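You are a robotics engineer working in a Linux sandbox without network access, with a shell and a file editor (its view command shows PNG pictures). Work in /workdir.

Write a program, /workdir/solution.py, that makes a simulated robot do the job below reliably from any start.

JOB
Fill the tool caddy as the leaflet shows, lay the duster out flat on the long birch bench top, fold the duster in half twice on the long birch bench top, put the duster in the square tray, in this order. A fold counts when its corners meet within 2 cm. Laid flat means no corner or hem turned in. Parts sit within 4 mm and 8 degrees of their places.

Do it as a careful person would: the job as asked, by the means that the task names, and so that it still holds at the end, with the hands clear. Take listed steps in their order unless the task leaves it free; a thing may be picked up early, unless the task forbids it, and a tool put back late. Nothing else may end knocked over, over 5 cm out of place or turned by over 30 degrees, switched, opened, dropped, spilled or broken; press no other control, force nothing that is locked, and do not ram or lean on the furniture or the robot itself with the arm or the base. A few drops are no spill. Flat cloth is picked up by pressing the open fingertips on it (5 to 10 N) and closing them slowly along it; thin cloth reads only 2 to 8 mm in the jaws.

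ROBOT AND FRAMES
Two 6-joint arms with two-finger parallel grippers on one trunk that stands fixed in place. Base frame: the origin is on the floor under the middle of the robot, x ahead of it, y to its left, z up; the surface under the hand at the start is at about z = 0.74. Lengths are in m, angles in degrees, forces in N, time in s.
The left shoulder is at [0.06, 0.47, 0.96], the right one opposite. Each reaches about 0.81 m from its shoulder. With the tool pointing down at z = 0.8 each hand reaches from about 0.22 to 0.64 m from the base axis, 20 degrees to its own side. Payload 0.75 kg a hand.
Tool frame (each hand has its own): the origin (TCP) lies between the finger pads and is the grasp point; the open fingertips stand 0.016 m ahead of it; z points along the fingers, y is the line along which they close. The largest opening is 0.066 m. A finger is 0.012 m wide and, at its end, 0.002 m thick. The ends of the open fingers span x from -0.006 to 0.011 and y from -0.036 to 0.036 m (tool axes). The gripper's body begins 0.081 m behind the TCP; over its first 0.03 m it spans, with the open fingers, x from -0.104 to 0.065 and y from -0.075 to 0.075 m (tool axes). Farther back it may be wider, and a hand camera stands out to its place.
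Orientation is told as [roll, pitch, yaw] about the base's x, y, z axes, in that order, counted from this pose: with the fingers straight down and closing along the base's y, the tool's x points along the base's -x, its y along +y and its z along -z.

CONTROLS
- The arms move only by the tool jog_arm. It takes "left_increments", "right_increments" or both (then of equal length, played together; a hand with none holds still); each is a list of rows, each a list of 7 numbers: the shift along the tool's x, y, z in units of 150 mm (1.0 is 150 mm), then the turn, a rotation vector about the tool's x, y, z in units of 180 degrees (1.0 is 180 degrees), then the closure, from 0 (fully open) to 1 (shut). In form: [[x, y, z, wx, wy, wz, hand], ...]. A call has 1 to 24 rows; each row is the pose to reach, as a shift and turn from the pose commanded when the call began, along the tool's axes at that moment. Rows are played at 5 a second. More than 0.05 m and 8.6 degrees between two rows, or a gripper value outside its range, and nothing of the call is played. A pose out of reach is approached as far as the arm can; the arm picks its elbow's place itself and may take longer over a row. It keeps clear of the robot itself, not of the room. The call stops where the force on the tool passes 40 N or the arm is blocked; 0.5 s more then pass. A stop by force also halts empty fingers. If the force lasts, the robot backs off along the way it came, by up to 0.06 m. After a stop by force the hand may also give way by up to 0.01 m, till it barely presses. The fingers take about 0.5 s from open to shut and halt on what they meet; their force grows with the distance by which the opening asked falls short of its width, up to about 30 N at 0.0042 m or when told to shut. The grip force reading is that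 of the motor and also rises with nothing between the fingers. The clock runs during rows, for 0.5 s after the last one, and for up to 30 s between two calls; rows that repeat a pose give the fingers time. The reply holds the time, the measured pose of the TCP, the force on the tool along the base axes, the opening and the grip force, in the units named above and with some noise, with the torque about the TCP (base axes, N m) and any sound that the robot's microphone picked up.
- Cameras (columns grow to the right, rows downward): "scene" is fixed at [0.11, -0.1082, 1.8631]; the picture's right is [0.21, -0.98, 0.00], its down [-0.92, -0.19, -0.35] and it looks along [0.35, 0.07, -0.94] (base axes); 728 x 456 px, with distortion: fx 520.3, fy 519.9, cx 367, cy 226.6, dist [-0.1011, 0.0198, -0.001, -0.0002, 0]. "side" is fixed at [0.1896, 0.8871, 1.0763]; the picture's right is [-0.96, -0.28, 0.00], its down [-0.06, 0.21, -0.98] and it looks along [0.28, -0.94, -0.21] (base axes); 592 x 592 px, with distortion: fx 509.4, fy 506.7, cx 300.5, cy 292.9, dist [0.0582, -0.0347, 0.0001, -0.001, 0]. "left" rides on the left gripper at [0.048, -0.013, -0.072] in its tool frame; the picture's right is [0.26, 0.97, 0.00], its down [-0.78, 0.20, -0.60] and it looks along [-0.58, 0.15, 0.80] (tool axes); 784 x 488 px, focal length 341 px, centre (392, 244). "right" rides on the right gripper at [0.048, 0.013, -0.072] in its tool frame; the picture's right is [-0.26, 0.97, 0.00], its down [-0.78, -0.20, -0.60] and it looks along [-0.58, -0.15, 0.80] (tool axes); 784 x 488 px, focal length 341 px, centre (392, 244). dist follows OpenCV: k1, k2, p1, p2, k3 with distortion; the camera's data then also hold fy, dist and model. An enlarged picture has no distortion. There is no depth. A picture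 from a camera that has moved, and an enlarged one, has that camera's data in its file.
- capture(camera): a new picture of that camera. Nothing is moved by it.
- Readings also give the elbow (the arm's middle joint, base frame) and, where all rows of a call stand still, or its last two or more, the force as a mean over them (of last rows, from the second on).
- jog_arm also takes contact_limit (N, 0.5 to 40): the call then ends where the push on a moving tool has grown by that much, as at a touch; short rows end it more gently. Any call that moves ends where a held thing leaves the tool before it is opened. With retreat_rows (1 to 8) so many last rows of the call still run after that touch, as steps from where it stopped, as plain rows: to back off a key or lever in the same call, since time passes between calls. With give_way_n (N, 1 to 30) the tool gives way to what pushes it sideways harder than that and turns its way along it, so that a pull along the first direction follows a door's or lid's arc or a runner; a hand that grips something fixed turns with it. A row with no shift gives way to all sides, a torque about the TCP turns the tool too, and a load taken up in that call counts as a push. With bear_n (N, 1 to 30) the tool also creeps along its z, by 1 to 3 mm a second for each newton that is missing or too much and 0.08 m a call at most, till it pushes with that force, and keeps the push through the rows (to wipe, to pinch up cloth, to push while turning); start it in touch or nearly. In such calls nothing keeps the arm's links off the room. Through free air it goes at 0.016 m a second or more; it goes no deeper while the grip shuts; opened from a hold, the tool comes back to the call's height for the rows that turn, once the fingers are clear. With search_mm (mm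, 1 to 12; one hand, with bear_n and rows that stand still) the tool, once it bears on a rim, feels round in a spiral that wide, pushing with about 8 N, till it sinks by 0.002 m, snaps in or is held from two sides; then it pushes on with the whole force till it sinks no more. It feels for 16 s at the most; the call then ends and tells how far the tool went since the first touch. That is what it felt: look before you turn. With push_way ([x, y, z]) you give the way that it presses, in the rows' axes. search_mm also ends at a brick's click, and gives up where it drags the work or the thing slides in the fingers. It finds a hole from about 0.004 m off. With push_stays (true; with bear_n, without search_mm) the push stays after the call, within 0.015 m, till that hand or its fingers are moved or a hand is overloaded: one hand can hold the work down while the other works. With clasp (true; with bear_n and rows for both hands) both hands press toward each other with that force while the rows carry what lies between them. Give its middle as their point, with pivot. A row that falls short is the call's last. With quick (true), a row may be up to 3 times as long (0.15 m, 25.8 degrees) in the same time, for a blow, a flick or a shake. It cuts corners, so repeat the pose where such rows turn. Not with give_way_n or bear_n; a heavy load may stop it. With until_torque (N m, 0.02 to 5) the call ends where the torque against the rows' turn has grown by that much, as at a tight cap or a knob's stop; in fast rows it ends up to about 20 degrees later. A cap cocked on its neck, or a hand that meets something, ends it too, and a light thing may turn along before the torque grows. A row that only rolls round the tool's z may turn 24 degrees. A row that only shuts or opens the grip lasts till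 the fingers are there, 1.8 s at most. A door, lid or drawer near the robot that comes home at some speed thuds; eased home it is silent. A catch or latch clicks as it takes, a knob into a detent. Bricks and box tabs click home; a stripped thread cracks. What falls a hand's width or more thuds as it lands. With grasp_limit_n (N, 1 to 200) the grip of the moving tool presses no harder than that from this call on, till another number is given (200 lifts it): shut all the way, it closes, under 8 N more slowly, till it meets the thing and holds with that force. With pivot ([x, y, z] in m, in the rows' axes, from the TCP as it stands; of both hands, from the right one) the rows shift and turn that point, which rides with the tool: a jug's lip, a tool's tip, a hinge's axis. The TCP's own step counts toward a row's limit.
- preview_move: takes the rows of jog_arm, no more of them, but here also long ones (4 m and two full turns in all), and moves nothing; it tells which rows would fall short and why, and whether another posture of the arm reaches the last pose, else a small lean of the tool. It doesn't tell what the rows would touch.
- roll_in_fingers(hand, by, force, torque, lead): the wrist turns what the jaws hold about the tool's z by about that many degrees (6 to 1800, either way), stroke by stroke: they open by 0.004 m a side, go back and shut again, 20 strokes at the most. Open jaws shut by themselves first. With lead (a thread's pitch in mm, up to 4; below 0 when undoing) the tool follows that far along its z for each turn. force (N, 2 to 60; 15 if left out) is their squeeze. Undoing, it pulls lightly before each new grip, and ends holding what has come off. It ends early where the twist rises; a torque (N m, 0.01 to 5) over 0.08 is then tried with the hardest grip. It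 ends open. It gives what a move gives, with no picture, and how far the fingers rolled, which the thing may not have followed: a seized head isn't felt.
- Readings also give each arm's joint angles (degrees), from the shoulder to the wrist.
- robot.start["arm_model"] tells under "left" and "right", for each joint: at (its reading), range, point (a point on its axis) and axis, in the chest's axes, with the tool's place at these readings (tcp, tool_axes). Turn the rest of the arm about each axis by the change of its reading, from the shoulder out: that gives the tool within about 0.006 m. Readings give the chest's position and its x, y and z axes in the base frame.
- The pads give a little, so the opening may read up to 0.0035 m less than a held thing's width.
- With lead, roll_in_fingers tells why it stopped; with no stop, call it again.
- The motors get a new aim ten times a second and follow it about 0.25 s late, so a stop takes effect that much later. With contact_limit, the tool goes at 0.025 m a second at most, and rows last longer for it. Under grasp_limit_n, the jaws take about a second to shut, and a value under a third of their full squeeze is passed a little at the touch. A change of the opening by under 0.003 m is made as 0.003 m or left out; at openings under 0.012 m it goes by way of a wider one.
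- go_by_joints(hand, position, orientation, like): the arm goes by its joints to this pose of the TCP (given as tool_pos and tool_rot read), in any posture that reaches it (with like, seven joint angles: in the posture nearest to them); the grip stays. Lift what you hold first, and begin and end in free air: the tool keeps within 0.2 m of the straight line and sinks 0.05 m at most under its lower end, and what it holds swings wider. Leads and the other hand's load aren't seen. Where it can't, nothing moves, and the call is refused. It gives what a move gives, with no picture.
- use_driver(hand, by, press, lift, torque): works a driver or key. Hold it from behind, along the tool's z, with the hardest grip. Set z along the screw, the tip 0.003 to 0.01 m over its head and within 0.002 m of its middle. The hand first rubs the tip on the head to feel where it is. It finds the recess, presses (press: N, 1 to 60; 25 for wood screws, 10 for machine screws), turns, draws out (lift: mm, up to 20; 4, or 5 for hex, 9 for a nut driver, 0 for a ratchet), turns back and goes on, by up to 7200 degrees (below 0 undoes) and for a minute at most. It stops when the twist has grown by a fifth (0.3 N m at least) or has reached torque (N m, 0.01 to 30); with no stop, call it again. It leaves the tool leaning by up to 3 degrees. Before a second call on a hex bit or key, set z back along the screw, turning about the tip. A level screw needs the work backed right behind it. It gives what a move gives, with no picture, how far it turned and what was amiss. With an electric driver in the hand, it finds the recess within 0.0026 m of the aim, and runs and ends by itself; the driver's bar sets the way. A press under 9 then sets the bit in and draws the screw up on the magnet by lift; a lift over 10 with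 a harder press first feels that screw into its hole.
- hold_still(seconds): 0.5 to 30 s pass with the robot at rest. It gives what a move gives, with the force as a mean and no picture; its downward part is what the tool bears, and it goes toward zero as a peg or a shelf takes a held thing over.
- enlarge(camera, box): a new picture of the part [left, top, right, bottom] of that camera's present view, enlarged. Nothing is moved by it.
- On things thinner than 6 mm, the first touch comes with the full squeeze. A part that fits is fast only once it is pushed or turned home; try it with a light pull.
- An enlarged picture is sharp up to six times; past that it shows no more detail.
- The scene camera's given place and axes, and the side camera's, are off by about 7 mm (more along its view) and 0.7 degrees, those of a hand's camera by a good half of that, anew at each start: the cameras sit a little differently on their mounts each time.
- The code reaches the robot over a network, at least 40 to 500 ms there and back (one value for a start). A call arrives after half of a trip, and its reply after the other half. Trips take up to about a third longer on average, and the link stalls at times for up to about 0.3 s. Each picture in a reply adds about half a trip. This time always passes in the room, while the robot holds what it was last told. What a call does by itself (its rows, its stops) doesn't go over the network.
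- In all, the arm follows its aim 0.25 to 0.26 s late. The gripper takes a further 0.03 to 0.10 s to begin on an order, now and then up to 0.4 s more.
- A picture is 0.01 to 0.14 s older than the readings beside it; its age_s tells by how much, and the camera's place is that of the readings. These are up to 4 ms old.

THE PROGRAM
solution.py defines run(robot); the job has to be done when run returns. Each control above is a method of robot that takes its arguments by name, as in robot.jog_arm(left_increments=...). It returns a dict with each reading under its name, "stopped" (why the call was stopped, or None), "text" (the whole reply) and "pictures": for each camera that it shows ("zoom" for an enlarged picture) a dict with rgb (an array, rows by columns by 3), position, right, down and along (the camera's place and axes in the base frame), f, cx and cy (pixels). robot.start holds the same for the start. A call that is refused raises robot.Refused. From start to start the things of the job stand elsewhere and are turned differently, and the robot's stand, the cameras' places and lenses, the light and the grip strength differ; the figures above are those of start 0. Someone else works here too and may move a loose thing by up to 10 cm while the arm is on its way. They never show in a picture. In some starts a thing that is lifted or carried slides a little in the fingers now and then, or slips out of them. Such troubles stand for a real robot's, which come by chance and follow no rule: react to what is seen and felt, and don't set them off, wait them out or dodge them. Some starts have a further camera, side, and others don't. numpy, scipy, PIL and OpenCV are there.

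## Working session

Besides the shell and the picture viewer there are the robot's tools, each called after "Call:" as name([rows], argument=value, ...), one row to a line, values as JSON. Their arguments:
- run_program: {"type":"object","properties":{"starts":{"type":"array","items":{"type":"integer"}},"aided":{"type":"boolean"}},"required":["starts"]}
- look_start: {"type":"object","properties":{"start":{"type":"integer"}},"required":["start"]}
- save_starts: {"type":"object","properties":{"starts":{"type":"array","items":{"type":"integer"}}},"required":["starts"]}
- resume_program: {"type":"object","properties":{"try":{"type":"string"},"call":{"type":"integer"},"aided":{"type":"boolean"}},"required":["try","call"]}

Start 0 reads:
clock: 0.0
left_tool_pos: [0.433, 0.3243, 1.0373]
left_tool_rot: [0.5, 1.1, 0.0]
left_wrist_force: [0.2, -0.5, -0.3]
left_moment: [0.0, -0.01, -0.02]
left_gripper_width: 0.066
left_finger_force: 0.1
left_joint angles: [21.4, 8.9, 0.0, 83.1, -0.1, 89.3, 21.3]
left_elbow: [0.1579, 0.432, 1.247]
right_tool_pos: [0.3405, -0.0918, 1.007]
right_tool_rot: [-1.0, 0.8, 0.3]
right_wrist_force: [-0.2, -0.6, 0.5]
right_moment: [0.03, -0.02, -0.01]
right_gripper_width: 0.066
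right_finger_force: 0.0
right_joint angles: [53.4, 23.8, 0.0, 67.0, 0.0, 90.5, 53.0]
right_elbow: [0.165, -0.329, 1.2112]
chest position: [-0.0002, -0.0, 0.96]
chest axes: [[1.0, 0.0, 0.0], [0.0, 1.0, 0.0], [0.0, 0.0, 1.0]]
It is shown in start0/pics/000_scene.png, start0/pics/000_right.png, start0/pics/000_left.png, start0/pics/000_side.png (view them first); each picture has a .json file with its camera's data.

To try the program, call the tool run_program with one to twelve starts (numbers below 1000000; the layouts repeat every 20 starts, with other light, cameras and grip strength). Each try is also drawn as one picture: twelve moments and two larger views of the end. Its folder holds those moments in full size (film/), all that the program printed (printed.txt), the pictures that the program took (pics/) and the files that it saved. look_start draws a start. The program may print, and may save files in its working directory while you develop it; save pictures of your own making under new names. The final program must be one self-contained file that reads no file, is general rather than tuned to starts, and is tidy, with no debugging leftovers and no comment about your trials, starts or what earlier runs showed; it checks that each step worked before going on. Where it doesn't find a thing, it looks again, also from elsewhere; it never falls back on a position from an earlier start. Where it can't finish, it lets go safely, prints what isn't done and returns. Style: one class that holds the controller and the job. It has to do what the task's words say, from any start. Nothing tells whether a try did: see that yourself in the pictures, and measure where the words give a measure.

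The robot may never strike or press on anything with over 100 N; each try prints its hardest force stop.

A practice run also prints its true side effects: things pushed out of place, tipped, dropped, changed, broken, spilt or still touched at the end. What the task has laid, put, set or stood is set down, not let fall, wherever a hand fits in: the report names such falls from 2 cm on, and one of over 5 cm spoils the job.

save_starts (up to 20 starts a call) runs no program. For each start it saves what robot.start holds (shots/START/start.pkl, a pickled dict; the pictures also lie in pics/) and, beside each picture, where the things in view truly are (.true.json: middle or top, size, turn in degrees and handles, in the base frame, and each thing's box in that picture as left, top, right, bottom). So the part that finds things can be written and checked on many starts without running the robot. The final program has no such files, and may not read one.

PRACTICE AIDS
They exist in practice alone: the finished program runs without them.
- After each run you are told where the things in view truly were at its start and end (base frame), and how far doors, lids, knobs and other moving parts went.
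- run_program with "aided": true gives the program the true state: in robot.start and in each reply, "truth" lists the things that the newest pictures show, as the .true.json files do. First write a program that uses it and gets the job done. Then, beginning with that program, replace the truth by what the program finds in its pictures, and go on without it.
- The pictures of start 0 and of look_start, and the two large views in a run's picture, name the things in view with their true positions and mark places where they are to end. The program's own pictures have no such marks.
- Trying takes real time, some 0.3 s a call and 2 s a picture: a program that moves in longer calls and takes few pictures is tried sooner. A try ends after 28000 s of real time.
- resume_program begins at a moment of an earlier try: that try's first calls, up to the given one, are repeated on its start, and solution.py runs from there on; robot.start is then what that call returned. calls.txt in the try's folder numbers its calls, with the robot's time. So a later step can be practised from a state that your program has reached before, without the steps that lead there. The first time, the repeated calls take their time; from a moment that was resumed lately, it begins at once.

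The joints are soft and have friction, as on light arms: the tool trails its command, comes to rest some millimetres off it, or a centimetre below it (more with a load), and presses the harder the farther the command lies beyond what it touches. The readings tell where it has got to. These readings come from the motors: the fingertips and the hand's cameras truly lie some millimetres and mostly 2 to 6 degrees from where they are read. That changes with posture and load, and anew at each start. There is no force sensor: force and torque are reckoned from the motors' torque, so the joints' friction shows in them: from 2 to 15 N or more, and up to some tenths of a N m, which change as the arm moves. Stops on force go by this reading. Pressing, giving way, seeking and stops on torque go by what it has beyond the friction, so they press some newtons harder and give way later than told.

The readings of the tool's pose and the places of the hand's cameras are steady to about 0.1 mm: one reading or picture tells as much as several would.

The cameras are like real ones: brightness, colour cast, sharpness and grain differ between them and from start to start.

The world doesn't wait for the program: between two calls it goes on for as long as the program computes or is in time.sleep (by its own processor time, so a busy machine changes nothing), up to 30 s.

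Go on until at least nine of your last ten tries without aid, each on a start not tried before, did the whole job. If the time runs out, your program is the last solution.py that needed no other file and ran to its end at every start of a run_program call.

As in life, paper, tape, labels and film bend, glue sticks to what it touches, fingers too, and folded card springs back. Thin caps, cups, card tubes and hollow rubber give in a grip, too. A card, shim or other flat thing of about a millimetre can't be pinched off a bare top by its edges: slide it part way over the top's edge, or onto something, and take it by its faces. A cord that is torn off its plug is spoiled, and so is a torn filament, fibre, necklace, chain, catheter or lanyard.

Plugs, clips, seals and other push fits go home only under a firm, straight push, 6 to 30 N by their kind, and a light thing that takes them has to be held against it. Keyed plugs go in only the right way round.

```bash
cd /workdir; ls -laR . | head -60; for f in start0/pics/*.json; do echo $f; cat $f; echo; done; nproc; free -g; python3 -V
```

```text
.:
total 16
drwxr-xr-x  4 agent agent 4096 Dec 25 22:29 .
drwxr-xr-x 22 root  root  4096 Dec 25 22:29 ..
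drwxr-xr-x  2 agent agent 4096 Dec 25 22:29 pics
drwxr-xr-x  3 agent agent 4096 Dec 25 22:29 start0

./pics:
total 8
drwxr-xr-x 2 agent agent 4096 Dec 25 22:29 .
drwxr-xr-x 4 agent agent 4096 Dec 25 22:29 ..

./start0:
total 12
drwxr-xr-x 3 agent agent 4096 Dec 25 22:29 .
drwxr-xr-x 4 agent agent 4096 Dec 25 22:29 ..
drwxr-xr-x 2 agent agent 4096 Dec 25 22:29 pics

./start0/pics:
total 2096
drwxr-xr-x 2 agent agent   4096 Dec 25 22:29 .
drwxr-xr-x 3 agent agent   4096 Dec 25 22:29 ..
-rw-r--r-- 1 agent agent    194 Jan  1  1970 000_left.json
-rw-r--r-- 1 agent agent 559438 Jan  1  1970 000_left.png
-rw-r--r-- 1 agent agent    200 Jan  1  1970 000_right.json
-rw-r--r-- 1 agent agent 580498 Jan  1  1970 000_right.png
-rw-r--r-- 1 agent agent    276 Jan  1  1970 000_scene.json
-rw-r--r-- 1 agent agent 482526 Jan  1  1970 000_scene.png
-rw-r--r-- 1 agent agent    277 Jan  1  1970 000_side.json
-rw-r--r-- 1 agent agent 492445 Jan  1  1970 000_side.png
start0/pics/000_left.json
{"position": [0.3862, 0.311, 1.1099], "right": [-0.255, 0.9669, 0.0151], "down": [0.7883, 0.1988, 0.5823], "along": [0.56, 0.1604, -0.8129], "f": 341.4, "cx": 392.0, "cy": 244.0, "age_s": 0.037}
start0/pics/000_right.json
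{"position": [0.2929, -0.0781, 1.0797], "right": [0.2503, 0.9679, -0.0197], "down": [0.786, -0.1912, 0.5879], "along": [0.5653, -0.1626, -0.8087], "f": 341.4, "cx": 392.0, "cy": 244.0, "age_s": 0.045}
start0/pics/000_scene.json
{"position": [0.11, -0.1082, 1.8631], "right": [0.2052, -0.9787, 0.0], "down": [-0.9152, -0.1919, -0.3543], "along": [0.3468, 0.0727, -0.9351], "f": 520.3, "cx": 367.0, "cy": 226.6, "fy": 519.9, "dist": [-0.1011, 0.0198, -0.001, -0.0002, 0], "model": "radial", "age_s": 0.094}
start0/pics/000_side.json
{"position": [0.1896, 0.8871, 1.0763], "right": [-0.9586, -0.2848, 0.0], "down": [-0.0611, 0.2056, -0.9767], "along": [0.2781, -0.9363, -0.2145], "f": 509.4, "cx": 300.5, "cy": 292.9, "fy": 506.7, "dist": [0.0582, -0.0347, 0.0001, -0.001, 0], "model": "radial", "age_s": 0.086}
2
               total        used        free      shared  buff/cache   available
Mem:               3           0           3           0           0           3
Swap:              0           0           0
Python 3.13.15
```

View /workdir/start0/pics/000_scene.png

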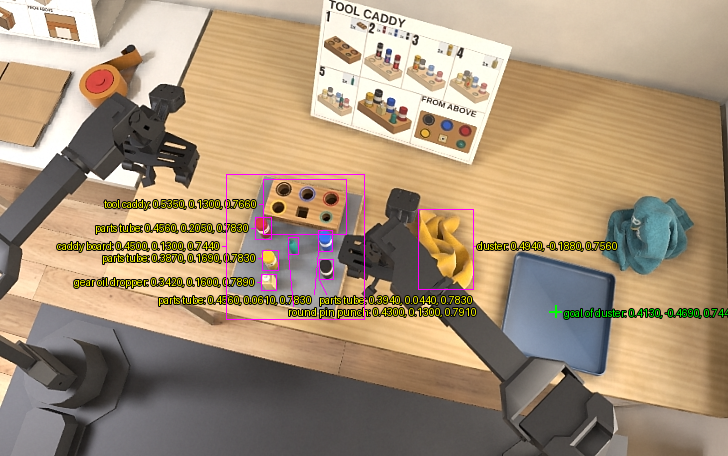

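View /workdir/start0/pics/000_right.png

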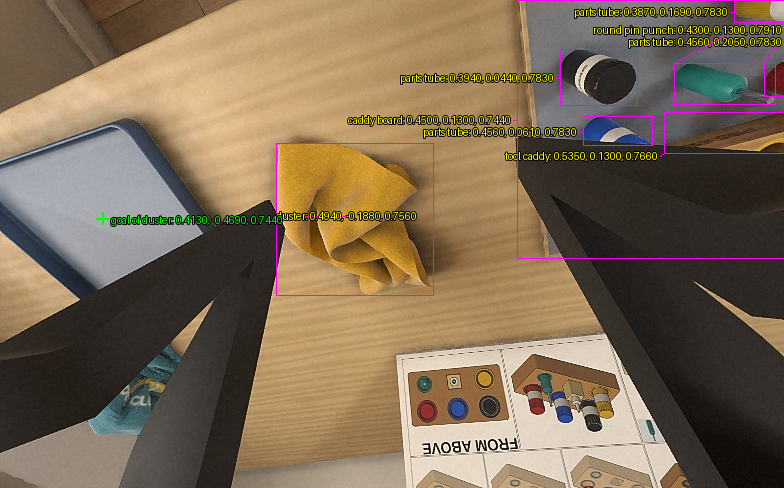

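View /workdir/start0/pics/000_left.png

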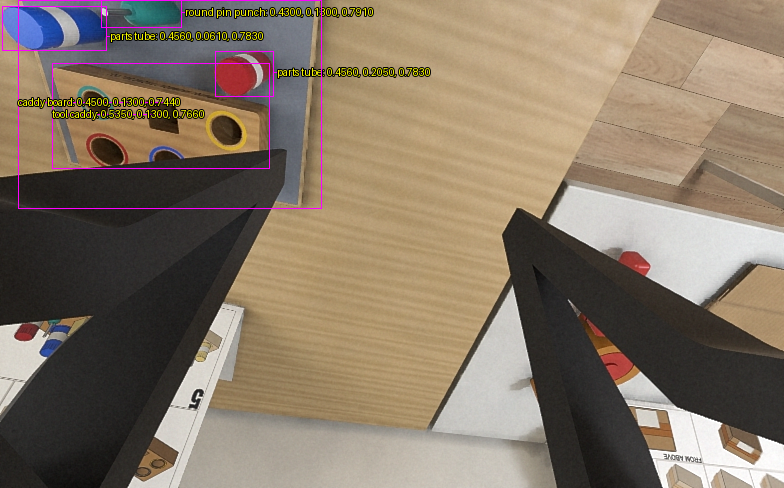

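View /workdir/start0/pics/000_side.png

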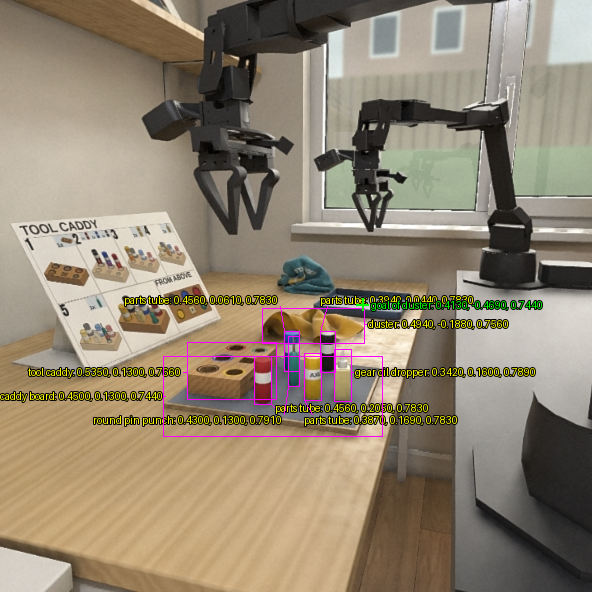

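Call:
save_starts(starts=[0,1,2,3,4,5,6,7,8,9,10,11,12,13,14,15,16,17,18,19])

```text
shots/0: start.pkl, pics/000_scene.true.json, pics/000_right.true.json, pics/000_left.true.json, pics/000_side.true.json
shots/1: start.pkl, pics/000_scene.true.json, pics/000_right.true.json, pics/000_left.true.json, pics/000_side.true.json
shots/2: start.pkl, pics/000_scene.true.json, pics/000_right.true.json, pics/000_left.true.json, pics/000_side.true.json
shots/3: start.pkl, pics/000_scene.true.json, pics/000_right.true.json, pics/000_left.true.json, pics/000_side.true.json
shots/4: start.pkl, pics/000_scene.true.json, pics/000_right.true.json, pics/000_left.true.json, pics/000_side.true.json
shots/5: start.pkl, pics/000_scene.true.json, pics/000_right.true.json, pics/000_left.true.json, pics/000_side.true.json
shots/6: start.pkl, pics/000_scene.true.json, pics/000_right.true.json, pics/000_left.true.json, pics/000_side.true.json
shots/7: start.pkl, pics/000_scene.true.json, pics/000_right.true.json, pics/000_left.true.json, pics/000_side.true.json
shots/8: start.pkl, pics/000_scene.true.json, pics/000_right.true.json, pics/000_left.true.json, pics/000_side.true.json
shots/9: start.pkl, pics/000_scene.true.json, pics/000_right.true.json, pics/000_left.true.json, pics/000_side.true.json
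shots/10: start.pkl, pics/000_scene.true.json, pics/000_right.true.json, pics/000_left.true.json, pics/000_side.true.json
shots/11: start.pkl, pics/000_scene.true.json, pics/000_right.true.json, pics/000_left.true.json, pics/000_side.true.json
shots/12: start.pkl, pics/000_scene.true.json, pics/000_right.true.json, pics/000_left.true.json, pics/000_side.true.json
shots/13: start.pkl, pics/000_scene.true.json, pics/000_right.true.json, pics/000_left.true.json, pics/000_side.true.json
shots/14: start.pkl, pics/000_scene.true.json, pics/000_right.true.json, pics/000_left.true.json, pics/000_side.true.json
shots/15: start.pkl, pics/000_scene.true.json, pics/000_right.true.json, pics/000_left.true.json, pics/000_side.true.json
shots/16: start.pkl, pics/000_scene.true.json, pics/000_right.true.json, pics/000_left.true.json, pics/000_side.true.json
shots/17: start.pkl, pics/000_scene.true.json, pics/000_right.true.json, pics/000_left.true.json, pics/000_side.true.json
shots/18: start.pkl, pics/000_scene.true.json, pics/000_right.true.json, pics/000_left.true.json, pics/000_side.true.json
shots/19: start.pkl, pics/000_scene.true.json, pics/000_right.true.json, pics/000_left.true.json, pics/000_side.true.json
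```

```bash
cd /workdir; ls shots/0 shots/0/pics shots/1/pics; cat shots/0/pics/000_scene.true.json; python3 -c "
import pickle
d=pickle.load(open('shots/0/start.pkl','rb'))
for k,v in d.items():
    if k=='pictures':
        for c,p in v.items(): print(c,{a:(b if a!='rgb' else b.shape) for a,b in p.items()})
    else: print(k,repr(v))
"; pip list 2>/dev/null
```

```text
shots/0:
pics
start.pkl

shots/0/pics:
000_left.json
000_left.png
000_left.true.json
000_right.json
000_right.png
000_right.true.json
000_scene.json
000_scene.png
000_scene.true.json
000_side.json
000_side.png
000_side.true.json

shots/1/pics:
000_left.json
000_left.png
000_left.true.json
000_right.json
000_right.png
000_right.true.json
000_scene.json
000_scene.png
000_scene.true.json
000_side.json
000_side.png
000_side.true.json
{"time_s": 0.0, "things": [{"name": "parts tube", "centre": [0.394, 0.044, 0.783], "size": [0.027, 0.027, 0.068], "yaw": 16.0, "tilt": 0, "foot_top_z": [0.749, 0.817], "box": [319, 259, 333, 279]}, {"name": "parts tube", "centre": [0.456, 0.061, 0.783], "size": [0.027, 0.027, 0.068], "yaw": 40.0, "tilt": 0, "foot_top_z": [0.749, 0.817], "box": [318, 230, 332, 251]}, {"name": "parts tube", "centre": [0.456, 0.205, 0.783], "size": [0.027, 0.027, 0.068], "yaw": 17.0, "tilt": 0, "foot_top_z": [0.749, 0.817], "box": [255, 217, 271, 239]}, {"name": "parts tube", "centre": [0.387, 0.169, 0.783], "size": [0.027, 0.027, 0.068], "yaw": -112.0, "tilt": 0, "foot_top_z": [0.749, 0.817], "box": [262, 250, 278, 270]}, {"name": "gear oil dropper", "centre": [0.342, 0.16, 0.789], "size": [0.024, 0.024, 0.08], "yaw": -168.0, "tilt": 0, "foot_top_z": [0.749, 0.829], "box": [261, 274, 276, 290]}, {"name": "round pin punch", "centre": [0.43, 0.13, 0.791], "size": [0.018, 0.018, 0.084], "yaw": -90.0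, "tilt": 0, "foot_top_z": [0.749, 0.833], "box": [288, 237, 298, 254]}, {"name": "duster", "centre": [0.494, -0.188, 0.756], "corners": [[0.373, -0.228, 0.753], [0.59, -0.223, 0.748], [0.589, -0.139, 0.748], [0.427, -0.131, 0.75]], "top_z": 0.801, "own_corners": [[0.578, -0.139, 0.741], [0.59, -0.223, 0.748], [0.405, -0.196, 0.741], [0.432, -0.128, 0.741]], "lies_open": 0.27, "box": [418, 209, 473, 289]}, {"name": "long birch bench top", "top": [0.67, -0.16, 0.74], "size": [1.4, 0.8], "yaw": -90.0}, {"name": "square tray", "top": [0.413, -0.469, 0.744], "size": [0.216, 0.216], "yaw": -93.0}, {"name": "tool caddy", "centre": [0.535, 0.13, 0.766], "size": [0.172, 0.092, 0.034], "yaw": -90.0, "tilt": 0, "foot_top_z": [0.749, 0.783], "box": [263, 179, 346, 234]}, {"name": "caddy board", "centre": [0.45, 0.13, 0.744], "size": [0.25, 0.3, 0.009], "yaw": -90.0, "tilt": 0, "foot_top_z": [0.74, 0.749], "box": [226, 174, 364, 319]}]}stopped None
text 'clock: 0.0\nleft_tool_pos: [0.433, 0.3243, 1.0373]\nleft_tool_rot: [0.5, 1.1, 0.0]\nleft_wrist_force: [0.2, -0.5, -0.3]\nleft_moment: [0.0, -0.01, -0.02]\nleft_gripper_width: 0.066\nleft_finger_force: 0.1\nleft_joint angles: [21.4, 8.9, 0.0, 83.1, -0.1, 89.3, 21.3]\nleft_elbow: [0.1579, 0.432, 1.247]\nright_tool_pos: [0.3405, -0.0918, 1.007]\nright_tool_rot: [-1.0, 0.8, 0.3]\nright_wrist_force: [-0.2, -0.6, 0.5]\nright_moment: [0.03, -0.02, -0.01]\nright_gripper_width: 0.066\nright_finger_force: 0.0\nright_joint angles: [53.4, 23.8, 0.0, 67.0, 0.0, 90.5, 53.0]\nright_elbow: [0.165, -0.329, 1.2112]\nchest position: [-0.0002, -0.0, 0.96]\nchest axes: [[1.0, 0.0, 0.0], [0.0, 1.0, 0.0], [0.0, 0.0, 1.0]]'
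clock 0.0
left_tool_pos [0.433, 0.3243, 1.0373]
left_tool_rot [0.5, 1.1, 0.0]
left_wrist_force [0.2, -0.5, -0.3]
left_moment [0.0, -0.01, -0.02]
left_gripper_width 0.066
left_finger_force 0.1
left_joint angles [21.4, 8.9, 0.0, 83.1, -0.1, 89.3, 21.3]
left_elbow [0.1579, 0.432, 1.247]
right_tool_pos [0.3405, -0.0918, 1.007]
right_tool_rot [-1.0, 0.8, 0.3]
right_wrist_force [-0.2, -0.6, 0.5]
right_moment [0.03, -0.02, -0.01]
right_gripper_width 0.066
right_finger_force 0.0
right_joint angles [53.4, 23.8, 0.0, 67.0, 0.0, 90.5, 53.0]
right_elbow [0.165, -0.329, 1.2112]
chest position [-0.0002, -0.0, 0.96]
chest axes [[1.0, 0.0, 0.0], [0.0, 1.0, 0.0], [0.0, 0.0, 1.0]]
scene {'position': array([ 0.11  , -0.1082,  1.8631]), 'right': array([ 0.2052, -0.9787,  0.    ]), 'down': array([-0.9152, -0.1919, -0.3543]), 'along': array([ 0.3468,  0.0727, -0.9351]), 'f': 520.3, 'cx': 367.0, 'cy': 226.6, 'fy': 519.9, 'dist': array([-0.1011,  0.0198, -0.001 , -0.0002,  0.    ]), 'model': 'radial', 'age_s': 0.094, 'rgb': (456, 728, 3)}
right {'position': array([ 0.2929, -0.0781,  1.0797]), 'right': array([ 0.2503,  0.9679, -0.0197]), 'down': array([ 0.786 , -0.1912,  0.5879]), 'along': array([ 0.5653, -0.1626, -0.8087]), 'f': 341.4, 'cx': 392.0, 'cy': 244.0, 'age_s': 0.045, 'rgb': (488, 784, 3)}
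left {'position': array([0.3862, 0.311 , 1.1099]), 'right': array([-0.255 ,  0.9669,  0.0151]), 'down': array([0.7883, 0.1988, 0.5823]), 'along': array([ 0.56  ,  0.1604, -0.8129]), 'f': 341.4, 'cx': 392.0, 'cy': 244.0, 'age_s': 0.037, 'rgb': (488, 784, 3)}
side {'position': array([0.1896, 0.8871, 1.0763]), 'right': array([-0.9586, -0.2848,  0.    ]), 'down': array([-0.0611,  0.2056, -0.9767]), 'along': array([ 0.2781, -0.9363, -0.2145]), 'f': 509.4, 'cx': 300.5, 'cy': 292.9, 'fy': 506.7, 'dist': array([ 0.0582, -0.0347,  0.0001, -0.001 ,  0.    ]), 'model': 'radial', 'age_s': 0.086, 'rgb': (592, 592, 3)}
arm_model {'left': {'at': [21.4, 8.86, 0.0, 83.08, -0.07, 89.32, 21.33], 'range': [[-175.0, 175.0], [-104.0, 70.0], [0.0, 0.0], [2.0, 178.0], [-175.0, 175.0], [-105.0, 126.0], [-175.0, 175.0]], 'point': [[0.06, 0.47, -0.048], [0.06, 0.47, 0.0], [0.06, 0.47, 0.0], [0.1578, 0.4317, 0.2873], [0.3439, 0.3587, 0.2805], [0.4369, 0.3223, 0.2771], [0.4348, 0.3232, 0.1724]], 'axis': [[0.0, 0.0, -1.0], [0.3649, 0.931, 0.0], [0.0, 0.0, 0.0], [0.3649, 0.931, 0.0], [-0.9305, 0.3647, 0.0338], [0.3649, 0.931, 0.0011], [0.02, -0.0091, 0.9998]], 'slides': [False, False, False, False, False, False, False], 'tcp': [0.433, 0.3241, 0.0774], 'tool_axes': [[-0.9998, 0.0004, 0.0192], [0.0006, 1.0, 0.0091], [-0.0192, 0.0091, -0.9998]]}, 'right': {'at': [53.42, 23.75, 0.0, 66.99, 0.05, 90.55, 53.02], 'range': [[-175.0, 175.0], [-104.0, 70.0], [0.0, 0.0], [2.0, 178.0], [-175.0, 175.0], [-105.0, 126.0], [-175.0, 175.0]], 'point': [[0.06, -0.47, -0.0481], [0.06, -0.47, 0.0], [0.06, -0.47, 0.0], [0.1645, -0.3292, 0.2506], [0.2837, -0.1686, 0.248], [0.3433, -0.0883, 0.2467], [0.3418, -0.0902, 0.142]], 'axis': [[0.0, 0.0, 1.0], [-0.803, 0.596, 0.0], [0.0, 0.0, 0.0], [-0.803, 0.596, 0.0], [0.5959, 0.8029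, -0.013], [-0.803, 0.596, 0.0008], [-0.0141, -0.0176, -0.9997]], 'slides': [False, False, False, False, False, False, False], 'tcp': [0.3405, -0.0918, 0.047], 'tool_axes': [[-0.9999, -0.006, 0.0134], [-0.0062, 0.9998, -0.0175], [-0.0133, -0.0176, -0.9998]]}}
```

```bash
cd /workdir; mkdir -p v; cat > mont.py <<'E'
import pickle,sys,numpy as np,cv2
def load(i): return pickle.load(open(f'shots/{i}/start.pkl','rb'))
for g in range(5):
    ims=[]
    for i in range(g*4,g*4+4):
        im=load(i)['pictures']['scene']['rgb'].copy()
        im=cv2.resize(im,(910,570),interpolation=cv2.INTER_CUBIC)
        cv2.putText(im,str(i),(5,30),0,1,(255,0,0),2)
        ims.append(im)
    m=np.vstack([np.hstack(ims[:2]),np.hstack(ims[2:])])
    cv2.imwrite(f'v/m{g}.png',m[:,:,::-1])
E
python3 mont.py; python3 - <<'E'
import json,pickle
for i in range(20):
    d=pickle.load(open(f'/workdir/shots/{i}/start.pkl','rb'))
    t=json.load(open(f'/workdir/shots/{i}/pics/000_scene.true.json'))['things']
    print('==',i,list(d['pictures']),d['left_tool_pos'],d['right_tool_pos'],d['chest position'],d['pictures']['scene']['position'],d['pictures']['scene']['f'],d['pictures']['scene']['rgb'].shape)
    for x in t:
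        print('   ',x['name'],x.get('centre',x.get('top')),x.get('size'),x.get('yaw'),x.get('lies_open',''))
E
```

```text
== 0 ['scene', 'right', 'left', 'side'] [0.433, 0.3243, 1.0373] [0.3405, -0.0918, 1.007] [-0.0002, -0.0, 0.96] [ 0.11   -0.1082  1.8631] 520.3 (456, 728, 3)
    parts tube [0.394, 0.044, 0.783] [0.027, 0.027, 0.068] 16.0 
    parts tube [0.456, 0.061, 0.783] [0.027, 0.027, 0.068] 40.0 
    parts tube [0.456, 0.205, 0.783] [0.027, 0.027, 0.068] 17.0 
    parts tube [0.387, 0.169, 0.783] [0.027, 0.027, 0.068] -112.0 
    gear oil dropper [0.342, 0.16, 0.789] [0.024, 0.024, 0.08] -168.0 
    round pin punch [0.43, 0.13, 0.791] [0.018, 0.018, 0.084] -90.0 
    duster [0.494, -0.188, 0.756] None None 0.27
    long birch bench top [0.67, -0.16, 0.74] [1.4, 0.8] -90.0 
    square tray [0.413, -0.469, 0.744] [0.216, 0.216] -93.0 
    tool caddy [0.535, 0.13, 0.766] [0.172, 0.092, 0.034] -90.0 
    caddy board [0.45, 0.13, 0.744] [0.25, 0.3, 0.009] -90.0 
== 1 ['scene', 'right', 'left', 'side'] [0.3514, 0.2276, 1.0515] [0.3355, -0.108, 0.9998] [0.0001, -0.0, 0.9599] [0.5126 0.0546 1.9165] 343.4 (456, 728, 3)
    parts tube [0.434, 0.011, 0.783] [0.027, 0.027, 0.068] -151.0 
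    parts tube [0.343, -0.004, 0.783] [0.027, 0.027, 0.068] -90.0 
    parts tube [0.396, 0.151, 0.783] [0.027, 0.027, 0.068] -112.0 
    parts tube [0.347, 0.077, 0.783] [0.027, 0.027, 0.068] -90.0 
    gear oil dropper [0.441, 0.16, 0.789] [0.024, 0.024, 0.08] -109.0 
    round pin punch [0.43, 0.08, 0.791] [0.018, 0.018, 0.084] -90.0 
    duster [0.527, -0.223, 0.756] None None 0.26
    long birch bench top [0.67, -0.21, 0.74] [1.4, 0.8] -90.0 
    square tray [0.397, -0.528, 0.744] [0.216, 0.216] -92.0 
    caddy board [0.45, 0.08, 0.744] [0.25, 0.3, 0.009] -90.0 
    tool caddy [0.535, 0.08, 0.766] [0.172, 0.092, 0.034] -90.0 
== 2 ['scene', 'right', 'left', 'side'] [0.3988, 0.2121, 0.9978] [0.3334, -0.1139, 1.0073] [-0.0001, -0.0001, 0.96] [ 0.5572 -0.0214  1.8994] 492.6 (456, 728, 3)
    parts tube [0.402, 0.077, 0.783] [0.027, 0.027, 0.068] -96.0 
    parts tube [0.425, -0.045, 0.754] [0.027, 0.027, 0.068] 176.0 
    parts tube [0.346, 0.179, 0.783] [0.027, 0.027, 0.068] -51.0 
    parts tube [0.319, 0.115, 0.783] [0.027, 0.027, 0.068] -16.0 
    gear oil dropper [0.369, 0.024, 0.789] [0.024, 0.024, 0.08] -145.0 
    round pin punch [0.38, 0.13, 0.791] [0.018, 0.018, 0.084] -90.0 
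    duster [0.437, -0.135, 0.757] None None 0.25
    long birch bench top [0.62, -0.16, 0.74] [1.4, 0.8] -90.0 
    square tray [0.384, -0.455, 0.744] [0.216, 0.216] -87.0 
    tool caddy [0.485, 0.13, 0.766] [0.172, 0.092, 0.034] -90.0 
    caddy board [0.4, 0.13, 0.744] [0.25, 0.3, 0.009] -90.0 
    square tray [0.384, -0.455, 0.752] [0.23, 0.23, 0.025] -87.0 
== 3 ['scene', 'right', 'left', 'side'] [0.2605, 0.1288, 1.0754] [0.3373, -0.1012, 0.9689] [0.0, -0.0001, 0.9601] [0.3938 0.2791 1.8251] 392.1 (456, 728, 3)
    parts tube [0.401, 0.04, 0.783] [0.027, 0.027, 0.068] -117.0 
    parts tube [0.375, -0.025, 0.783] [0.027, 0.027, 0.068] -70.0 
    parts tube [0.382, 0.166, 0.783] [0.027, 0.027, 0.068] -61.0 
    parts tube [0.374, 0.11, 0.783] [0.027, 0.027, 0.068] 51.0 
    gear oil dropper [0.438, 0.118, 0.789] [0.024, 0.024, 0.08] 41.0 
    round pin punch [0.43, 0.08, 0.791] [0.018, 0.018, 0.084] -90.0 
    duster [0.439, -0.236, 0.758] None None 0.29
    long birch bench top [0.67, -0.21, 0.74] [1.4, 0.8] -90.0 
    square tray [0.427, -0.499, 0.744] [0.216, 0.216] -82.0 
    caddy board [0.45, 0.08, 0.744] [0.25, 0.3, 0.009] -90.0 
    tool caddy [0.535, 0.08, 0.766] [0.172, 0.092, 0.034] -90.0 
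== 4 ['scene', 'right', 'left', 'side'] [0.4112, 0.3179, 1.0342] [0.348, -0.0486, 1.0111] [-0.0, -0.0001, 0.9601] [0.2709 0.0675 1.8983] 445.0 (456, 728, 3)
    parts tube [0.405, 0.023, 0.783] [0.027, 0.027, 0.068] -36.0 
    parts tube [0.351, 0.062, 0.783] [0.027, 0.027, 0.068] 54.0 
    parts tube [0.3, 0.126, 0.783] [0.027, 0.027, 0.068] -140.0 
    parts tube [0.406, 0.171, 0.783] [0.027, 0.027, 0.068] -21.0 
    gear oil dropper [0.312, 0.194, 0.789] [0.024, 0.024, 0.08] 117.0 
    round pin punch [0.38, 0.13, 0.791] [0.018, 0.018, 0.084] -90.0 
    duster [0.465, -0.205, 0.756] None None 0.26
    long birch bench top [0.62, -0.16, 0.74] [1.4, 0.8] -90.0 
    square tray [0.38, -0.457, 0.744] [0.216, 0.216] -95.0 
    caddy board [0.4, 0.13, 0.744] [0.25, 0.3, 0.009] -90.0 
    tool caddy [0.485, 0.13, 0.766] [0.172, 0.092, 0.034] -90.0 
== 5 ['scene', 'right', 'left', 'side'] [0.3077, 0.175, 1.0552] [0.3449, -0.0693, 0.968] [-0.0001, 0.0001, 0.9599] [0.0105 0.0444 1.8325] 468.3 (456, 728, 3)
    parts tube [0.328, 0.06, 0.783] [0.027, 0.027, 0.068] -164.0 
    parts tube [0.305, 0.149, 0.783] [0.027, 0.027, 0.068] 73.0 
    parts tube [0.403, 0.177, 0.783] [0.027, 0.027, 0.068] 77.0 
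    parts tube [0.323, 0.103, 0.783] [0.027, 0.027, 0.068] -95.0 
    gear oil dropper [0.295, 0.21, 0.789] [0.024, 0.024, 0.08] -90.0 
    round pin punch [0.38, 0.13, 0.791] [0.018, 0.018, 0.084] -90.0 
    duster [0.4, -0.104, 0.757] None None 0.25
    long birch bench top [0.62, -0.16, 0.74] [1.4, 0.8] -90.0 
    square tray [0.387, -0.446, 0.744] [0.216, 0.216] -87.0 
    caddy board [0.4, 0.13, 0.744] [0.25, 0.3, 0.009] -90.0 
    tool caddy [0.485, 0.13, 0.766] [0.172, 0.092, 0.034] -90.0 
    square tray [0.387, -0.446, 0.752] [0.23, 0.23, 0.025] -87.0 
== 6 ['scene', 'right', 'left', 'side'] [0.3449, 0.237, 1.0369] [0.346, -0.0653, 1.0344] [-0.0, 0.0001, 0.9602] [0.5024 0.01   1.9038] 406.8 (456, 728, 3)
    parts tube [0.314, 0.009, 0.783] [0.027, 0.027, 0.068] -95.0 
    parts tube [0.426, -0.036, 0.753] [0.027, 0.027, 0.068] 178.0 
    parts tube [0.378, 0.215, 0.783] [0.027, 0.027, 0.068] -90.0 
    parts tube [0.367, 0.049, 0.783] [0.027, 0.027, 0.068] -32.0 
    gear oil dropper [0.316, 0.17, 0.789] [0.024, 0.024, 0.08] -140.0 
    round pin punch [0.38, 0.13, 0.791] [0.018, 0.018, 0.084] -90.0 
    duster [0.41, -0.145, 0.757] None None 0.24
    long birch bench top [0.62, -0.16, 0.74] [1.4, 0.8] -90.0 
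    square tray [0.387, -0.447, 0.744] [0.216, 0.216] -95.0 
    caddy board [0.4, 0.13, 0.744] [0.25, 0.3, 0.009] -90.0 
    tool caddy [0.485, 0.13, 0.766] [0.172, 0.092, 0.034] -90.0 
== 7 ['scene', 'right', 'left', 'side'] [0.3646, 0.3191, 1.0714] [0.3506, 0.01, 0.9664] [0.0001, -0.0, 0.96] [0.6    0.076  1.8927] 497.8 (456, 728, 3)
    parts tube [0.443, 0.181, 0.783] [0.027, 0.027, 0.068] -153.0 
    parts tube [0.352, 0.246, 0.783] [0.027, 0.027, 0.068] -158.0 
    parts tube [0.395, 0.219, 0.783] [0.027, 0.027, 0.068] -91.0 
    parts tube [0.331, 0.319, 0.783] [0.027, 0.027, 0.068] -7.0 
    gear oil dropper [0.426, 0.307, 0.789] [0.024, 0.024, 0.08] 170.0 
    round pin punch [0.43, 0.23, 0.791] [0.018, 0.018, 0.084] -90.0 
    duster [0.395, -0.046, 0.755] None None 0.27
    long birch bench top [0.67, -0.06, 0.74] [1.4, 0.8] -90.0 
    square tray [0.403, -0.341, 0.744] [0.216, 0.216] -84.0 
    caddy board [0.45, 0.23, 0.744] [0.25, 0.3, 0.009] -90.0 
    tool caddy [0.535, 0.23, 0.766] [0.172, 0.092, 0.034] -90.0 
    square tray [0.403, -0.341, 0.752] [0.23, 0.23, 0.025] -84.0 
== 8 ['scene', 'right', 'left', 'side'] [0.326, 0.1364, 1.0351] [0.3377, -0.1003, 0.9685] [-0.0001, -0.0, 0.9601] [ 0.0127 -0.0627  2.179 ] 562.9 (456, 728, 3)
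    parts tube [0.401, -0.006, 0.783] [0.027, 0.027, 0.068] 46.0 
    parts tube [0.343, -0.087, 0.753] [0.027, 0.027, 0.068] 0.0 
    parts tube [0.346, 0.003, 0.783] [0.027, 0.027, 0.068] -117.0 
    parts tube [0.382, 0.097, 0.783] [0.027, 0.027, 0.068] 54.0 
    gear oil dropper [0.375, 0.147, 0.789] [0.024, 0.024, 0.08] 102.0 
    round pin punch [0.43, 0.08, 0.791] [0.018, 0.018, 0.084] -90.0 
    duster [0.524, -0.227, 0.756] None None 0.25
    long birch bench top [0.67, -0.21, 0.74] [1.4, 0.8] -90.0 
    square tray [0.413, -0.492, 0.744] [0.216, 0.216] -94.0 
    caddy board [0.45, 0.08, 0.744] [0.25, 0.3, 0.009] -90.0 
    tool caddy [0.535, 0.08, 0.766] [0.172, 0.092, 0.034] -90.0 
== 9 ['scene', 'right', 'left', 'side'] [0.3514, 0.2272, 1.0669] [0.3441, -0.076, 1.0375] [-0.0, -0.0001, 0.96] [0.1048 0.0452 2.2172] 562.9 (456, 728, 3)
    parts tube [0.403, 0.04, 0.783] [0.027, 0.027, 0.068] 117.0 
    parts tube [0.352, -0.028, 0.783] [0.027, 0.027, 0.068] 76.0 
    parts tube [0.428, 0.165, 0.783] [0.027, 0.027, 0.068] -90.0 
    parts tube [0.362, 0.103, 0.783] [0.027, 0.027, 0.068] -80.0 
    gear oil dropper [0.345, 0.16, 0.789] [0.024, 0.024, 0.08] -90.0 
    round pin punch [0.43, 0.08, 0.791] [0.018, 0.018, 0.084] -90.0 
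    duster [0.467, -0.222, 0.756] None None 0.24
    long birch bench top [0.67, -0.21, 0.74] [1.4, 0.8] -90.0 
    square tray [0.421, -0.509, 0.744] [0.216, 0.216] -84.0 
    caddy board [0.45, 0.08, 0.744] [0.25, 0.3, 0.009] -90.0 
    tool caddy [0.535, 0.08, 0.766] [0.172, 0.092, 0.034] -90.0 
== 10 ['scene', 'right', 'left', 'side'] [0.3542, 0.2229, 1.0102] [0.2782, -0.0796, 1.0522] [0.0, 0.0002, 0.9599] [0.1617 0.0729 1.8726] 437.7 (456, 728, 3)
    parts tube [0.302, 0.053, 0.783] [0.027, 0.027, 0.068] -60.0 
    parts tube [0.343, 0.169, 0.783] [0.027, 0.027, 0.068] -16.0 
    parts tube [0.378, 0.215, 0.783] [0.027, 0.027, 0.068] -90.0 
    parts tube [0.332, 0.115, 0.783] [0.027, 0.027, 0.068] 150.0 
    gear oil dropper [0.408, 0.071, 0.789] [0.024, 0.024, 0.08] -87.0 
    round pin punch [0.38, 0.13, 0.791] [0.018, 0.018, 0.084] -90.0 
    duster [0.464, -0.13, 0.757] None None 0.25
    long birch bench top [0.62, -0.16, 0.74] [1.4, 0.8] -90.0 
    square tray [0.379, -0.458, 0.744] [0.216, 0.216] -85.0 
    caddy board [0.4, 0.13, 0.744] [0.25, 0.3, 0.009] -90.0 
    tool caddy [0.485, 0.13, 0.766] [0.172, 0.092, 0.034] -90.0 
== 11 ['scene', 'right', 'left', 'side'] [0.3554, 0.2211, 1.0388] [0.3354, -0.1082, 1.0095] [-0.0, 0.0, 0.96] [ 0.1669 -0.175   2.2305] 562.9 (456, 728, 3)
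    parts tube [0.348, 0.016, 0.783] [0.027, 0.027, 0.068] -156.0 
    parts tube [0.345, -0.04, 0.783] [0.027, 0.027, 0.068] -42.0 
    parts tube [0.412, 0.039, 0.783] [0.027, 0.027, 0.068] -115.0 
    parts tube [0.396, 0.119, 0.783] [0.027, 0.027, 0.068] 161.0 
    gear oil dropper [0.342, 0.121, 0.789] [0.024, 0.024, 0.08] -170.0 
    round pin punch [0.43, 0.08, 0.791] [0.018, 0.018, 0.084] -90.0 
    duster [0.506, -0.161, 0.757] None None 0.24
    long birch bench top [0.67, -0.21, 0.74] [1.4, 0.8] -90.0 
    square tray [0.42, -0.495, 0.744] [0.216, 0.216] -81.0 
    caddy board [0.45, 0.08, 0.744] [0.25, 0.3, 0.009] -90.0 
    tool caddy [0.535, 0.08, 0.766] [0.172, 0.092, 0.034] -90.0 
== 12 ['scene', 'right', 'left', 'side'] [0.4157, 0.287, 1.0188] [0.3393, -0.0948, 1.0267] [0.0001, 0.0001, 0.96] [0.3203 0.2954 1.8424] 367.8 (456, 728, 3)
    parts tube [0.384, 0.014, 0.783] [0.027, 0.027, 0.068] 81.0 
    parts tube [0.297, 0.017, 0.783] [0.027, 0.027, 0.068] -141.0 
    parts tube [0.35, 0.18, 0.783] [0.027, 0.027, 0.068] 149.0 
    parts tube [0.33, 0.123, 0.783] [0.027, 0.027, 0.068] 171.0 
    gear oil dropper [0.298, 0.187, 0.789] [0.024, 0.024, 0.08] 136.0 
    round pin punch [0.38, 0.13, 0.791] [0.018, 0.018, 0.084] -90.0 
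    duster [0.438, -0.137, 0.756] None None 0.26
    long birch bench top [0.62, -0.16, 0.74] [1.4, 0.8] -90.0 
    square tray [0.386, -0.472, 0.744] [0.216, 0.216] -90.0 
    tool caddy [0.485, 0.13, 0.766] [0.172, 0.092, 0.034] -90.0 
    caddy board [0.4, 0.13, 0.744] [0.25, 0.3, 0.009] -90.0 
== 13 ['scene', 'right', 'left', 'side'] [0.3512, 0.2778, 1.0481] [0.3437, -0.0751, 0.9678] [-0.0001, -0.0, 0.9599] [ 0.5758 -0.0174  1.9057] 398.8 (456, 728, 3)
    parts tube [0.44, 0.104, 0.783] [0.027, 0.027, 0.068] -70.0 
    parts tube [0.365, 0.061, 0.783] [0.027, 0.027, 0.068] -9.0 
    parts tube [0.455, 0.221, 0.783] [0.027, 0.027, 0.068] 105.0 
    parts tube [0.365, 0.106, 0.783] [0.027, 0.027, 0.068] 90.0 
    gear oil dropper [0.34, 0.234, 0.789] [0.024, 0.024, 0.08] 2.0 
    round pin punch [0.43, 0.18, 0.791] [0.018, 0.018, 0.084] -90.0 
    duster [0.424, -0.133, 0.758] None None 0.27
    long birch bench top [0.67, -0.11, 0.74] [1.4, 0.8] -90.0 
    square tray [0.425, -0.406, 0.744] [0.216, 0.216] -85.0 
    caddy board [0.45, 0.18, 0.744] [0.25, 0.3, 0.009] -90.0 
    tool caddy [0.535, 0.18, 0.766] [0.172, 0.092, 0.034] -90.0 
    square tray [0.425, -0.406, 0.752] [0.23, 0.23, 0.025] -85.0 
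== 14 ['scene', 'right', 'left', 'side'] [0.3382, 0.2463, 1.0683] [0.3488, -0.0369, 0.9675] [0.0002, -0.0002, 0.9599] [-0.0449  0.1613  2.1801] 562.9 (456, 728, 3)
    parts tube [0.368, 0.063, 0.783] [0.027, 0.027, 0.068] 85.0 
    parts tube [0.289, 0.106, 0.783] [0.027, 0.027, 0.068] 83.0 
    parts tube [0.347, 0.23, 0.783] [0.027, 0.027, 0.068] 162.0 
    parts tube [0.283, 0.186, 0.783] [0.027, 0.027, 0.068] -70.0 
    gear oil dropper [0.295, 0.26, 0.789] [0.024, 0.024, 0.08] -90.0 
    round pin punch [0.38, 0.18, 0.791] [0.018, 0.018, 0.084] -90.0 
    duster [0.436, -0.062, 0.757] None None 0.26
    long birch bench top [0.62, -0.11, 0.74] [1.4, 0.8] -90.0 
    square tray [0.371, -0.391, 0.744] [0.216, 0.216] -90.0 
    caddy board [0.4, 0.18, 0.744] [0.25, 0.3, 0.009] -90.0 
    tool caddy [0.485, 0.18, 0.766] [0.172, 0.092, 0.034] -90.0 
    square tray [0.371, -0.391, 0.752] [0.23, 0.23, 0.025] -90.0 
== 15 ['scene', 'right', 'left', 'side'] [0.4271, 0.2565, 1.013] [0.2853, -0.0364, 1.0411] [-0.0001, -0.0, 0.9601] [ 0.619  -0.0661  1.8905] 435.2 (456, 728, 3)
    parts tube [0.342, 0.026, 0.783] [0.027, 0.027, 0.068] 41.0 
    parts tube [0.408, 0.056, 0.783] [0.027, 0.027, 0.068] 52.0 
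    parts tube [0.397, 0.187, 0.783] [0.027, 0.027, 0.068] 45.0 
    parts tube [0.336, 0.124, 0.783] [0.027, 0.027, 0.068] -142.0 
    gear oil dropper [0.306, 0.189, 0.789] [0.024, 0.024, 0.08] 144.0 
    round pin punch [0.38, 0.13, 0.791] [0.018, 0.018, 0.084] -90.0 
    duster [0.373, -0.152, 0.756] None None 0.25
    long birch bench top [0.62, -0.16, 0.74] [1.4, 0.8] -90.0 
    square tray [0.384, -0.467, 0.744] [0.216, 0.216] -90.0 
    tool caddy [0.485, 0.13, 0.766] [0.172, 0.092, 0.034] -90.0 
    caddy board [0.4, 0.13, 0.744] [0.25, 0.3, 0.009] -90.0 
== 16 ['scene', 'right', 'left', 'side'] [0.3581, 0.2157, 1.0617] [0.3473, -0.0547, 0.9976] [-0.0, 0.0001, 0.9601] [0.1468 0.0806 1.8481] 476.4 (456, 728, 3)
    parts tube [0.334, -0.042, 0.754] [0.027, 0.027, 0.068] -9.0 
    parts tube [0.317, 0.079, 0.783] [0.027, 0.027, 0.068] 49.0 
    parts tube [0.297, 0.169, 0.783] [0.027, 0.027, 0.068] 165.0 
    parts tube [0.297, 0.127, 0.783] [0.027, 0.027, 0.068] -90.0 
    gear oil dropper [0.395, 0.186, 0.789] [0.024, 0.024, 0.08] 140.0 
    round pin punch [0.38, 0.13, 0.791] [0.018, 0.018, 0.084] -90.0 
    duster [0.341, -0.137, 0.756] None None 0.25
    long birch bench top [0.62, -0.16, 0.74] [1.4, 0.8] -90.0 
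    square tray [0.388, -0.446, 0.744] [0.216, 0.216] -86.0 
    caddy board [0.4, 0.13, 0.744] [0.25, 0.3, 0.009] -90.0 
    tool caddy [0.485, 0.13, 0.766] [0.172, 0.092, 0.034] -90.0 
== 17 ['scene', 'right', 'left', 'side'] [0.3519, 0.2255, 1.0473] [0.2839, -0.0492, 1.0558] [0.0, -0.0, 0.96] [ 0.3078 -0.0162  1.8979] 456.0 (456, 728, 3)
    parts tube [0.319, 0.119, 0.783] [0.027, 0.027, 0.068] -170.0 
    parts tube [0.392, 0.042, 0.783] [0.027, 0.027, 0.068] -174.0 
    parts tube [0.382, 0.176, 0.783] [0.027, 0.027, 0.068] -149.0 
    parts tube [0.295, 0.212, 0.783] [0.027, 0.027, 0.068] -180.0 
    gear oil dropper [0.439, 0.009, 0.789] [0.024, 0.024, 0.08] -91.0 
    round pin punch [0.38, 0.13, 0.791] [0.018, 0.018, 0.084] -90.0 
    duster [0.384, -0.145, 0.756] None None 0.27
    long birch bench top [0.62, -0.16, 0.74] [1.4, 0.8] -90.0 
    square tray [0.396, -0.446, 0.744] [0.216, 0.216] -91.0 
    caddy board [0.4, 0.13, 0.744] [0.25, 0.3, 0.009] -90.0 
    tool caddy [0.485, 0.13, 0.766] [0.172, 0.092, 0.034] -90.0 
== 18 ['scene', 'right', 'left', 'side'] [0.2711, 0.1032, 1.0706] [0.2696, -0.1038, 1.0612] [-0.0, -0.0001, 0.96] [ 0.2722 -0.2897  1.8712] 313.9 (456, 728, 3)
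    parts tube [0.334, -0.035, 0.783] [0.027, 0.027, 0.068] -153.0 
    parts tube [0.433, 0.136, 0.783] [0.027, 0.027, 0.068] 107.0 
    parts tube [0.506, -0.036, 0.783] [0.027, 0.027, 0.068] -27.0 
    parts tube [0.338, 0.042, 0.783] [0.027, 0.027, 0.068] -116.0 
    gear oil dropper [0.37, 0.123, 0.789] [0.024, 0.024, 0.08] -20.0 
    round pin punch [0.43, 0.08, 0.791] [0.018, 0.018, 0.084] -90.0 
    duster [0.431, -0.13, 0.755] None None 0.28
    long birch bench top [0.67, -0.21, 0.74] [1.4, 0.8] -90.0 
    square tray [0.394, -0.496, 0.744] [0.216, 0.216] -92.0 
    caddy board [0.45, 0.08, 0.744] [0.25, 0.3, 0.009] -90.0 
    tool caddy [0.535, 0.08, 0.766] [0.172, 0.092, 0.034] -90.0 
== 19 ['scene', 'right', 'left', 'side'] [0.3042, 0.1809, 1.0952] [0.3472, -0.0587, 1.0244] [0.0001, 0.0001, 0.96] [ 0.684  -0.0721  1.8792] 452.1 (456, 728, 3)
    parts tube [0.397, 0.016, 0.783] [0.027, 0.027, 0.068] 26.0 
    parts tube [0.404, 0.069, 0.783] [0.027, 0.027, 0.068] -34.0 
    parts tube [0.395, 0.198, 0.783] [0.027, 0.027, 0.068] 137.0 
    parts tube [0.321, 0.124, 0.783] [0.027, 0.027, 0.068] 44.0 
    gear oil dropper [0.309, 0.176, 0.789] [0.024, 0.024, 0.08] -42.0 
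    round pin punch [0.38, 0.13, 0.791] [0.018, 0.018, 0.084] -90.0 
    duster [0.441, -0.182, 0.757] None None 0.27
    long birch bench top [0.62, -0.16, 0.74] [1.4, 0.8] -90.0 
    square tray [0.373, -0.478, 0.744] [0.216, 0.216] -92.0 
    caddy board [0.4, 0.13, 0.744] [0.25, 0.3, 0.009] -90.0 
    tool caddy [0.485, 0.13, 0.766] [0.172, 0.092, 0.034] -90.0 
```

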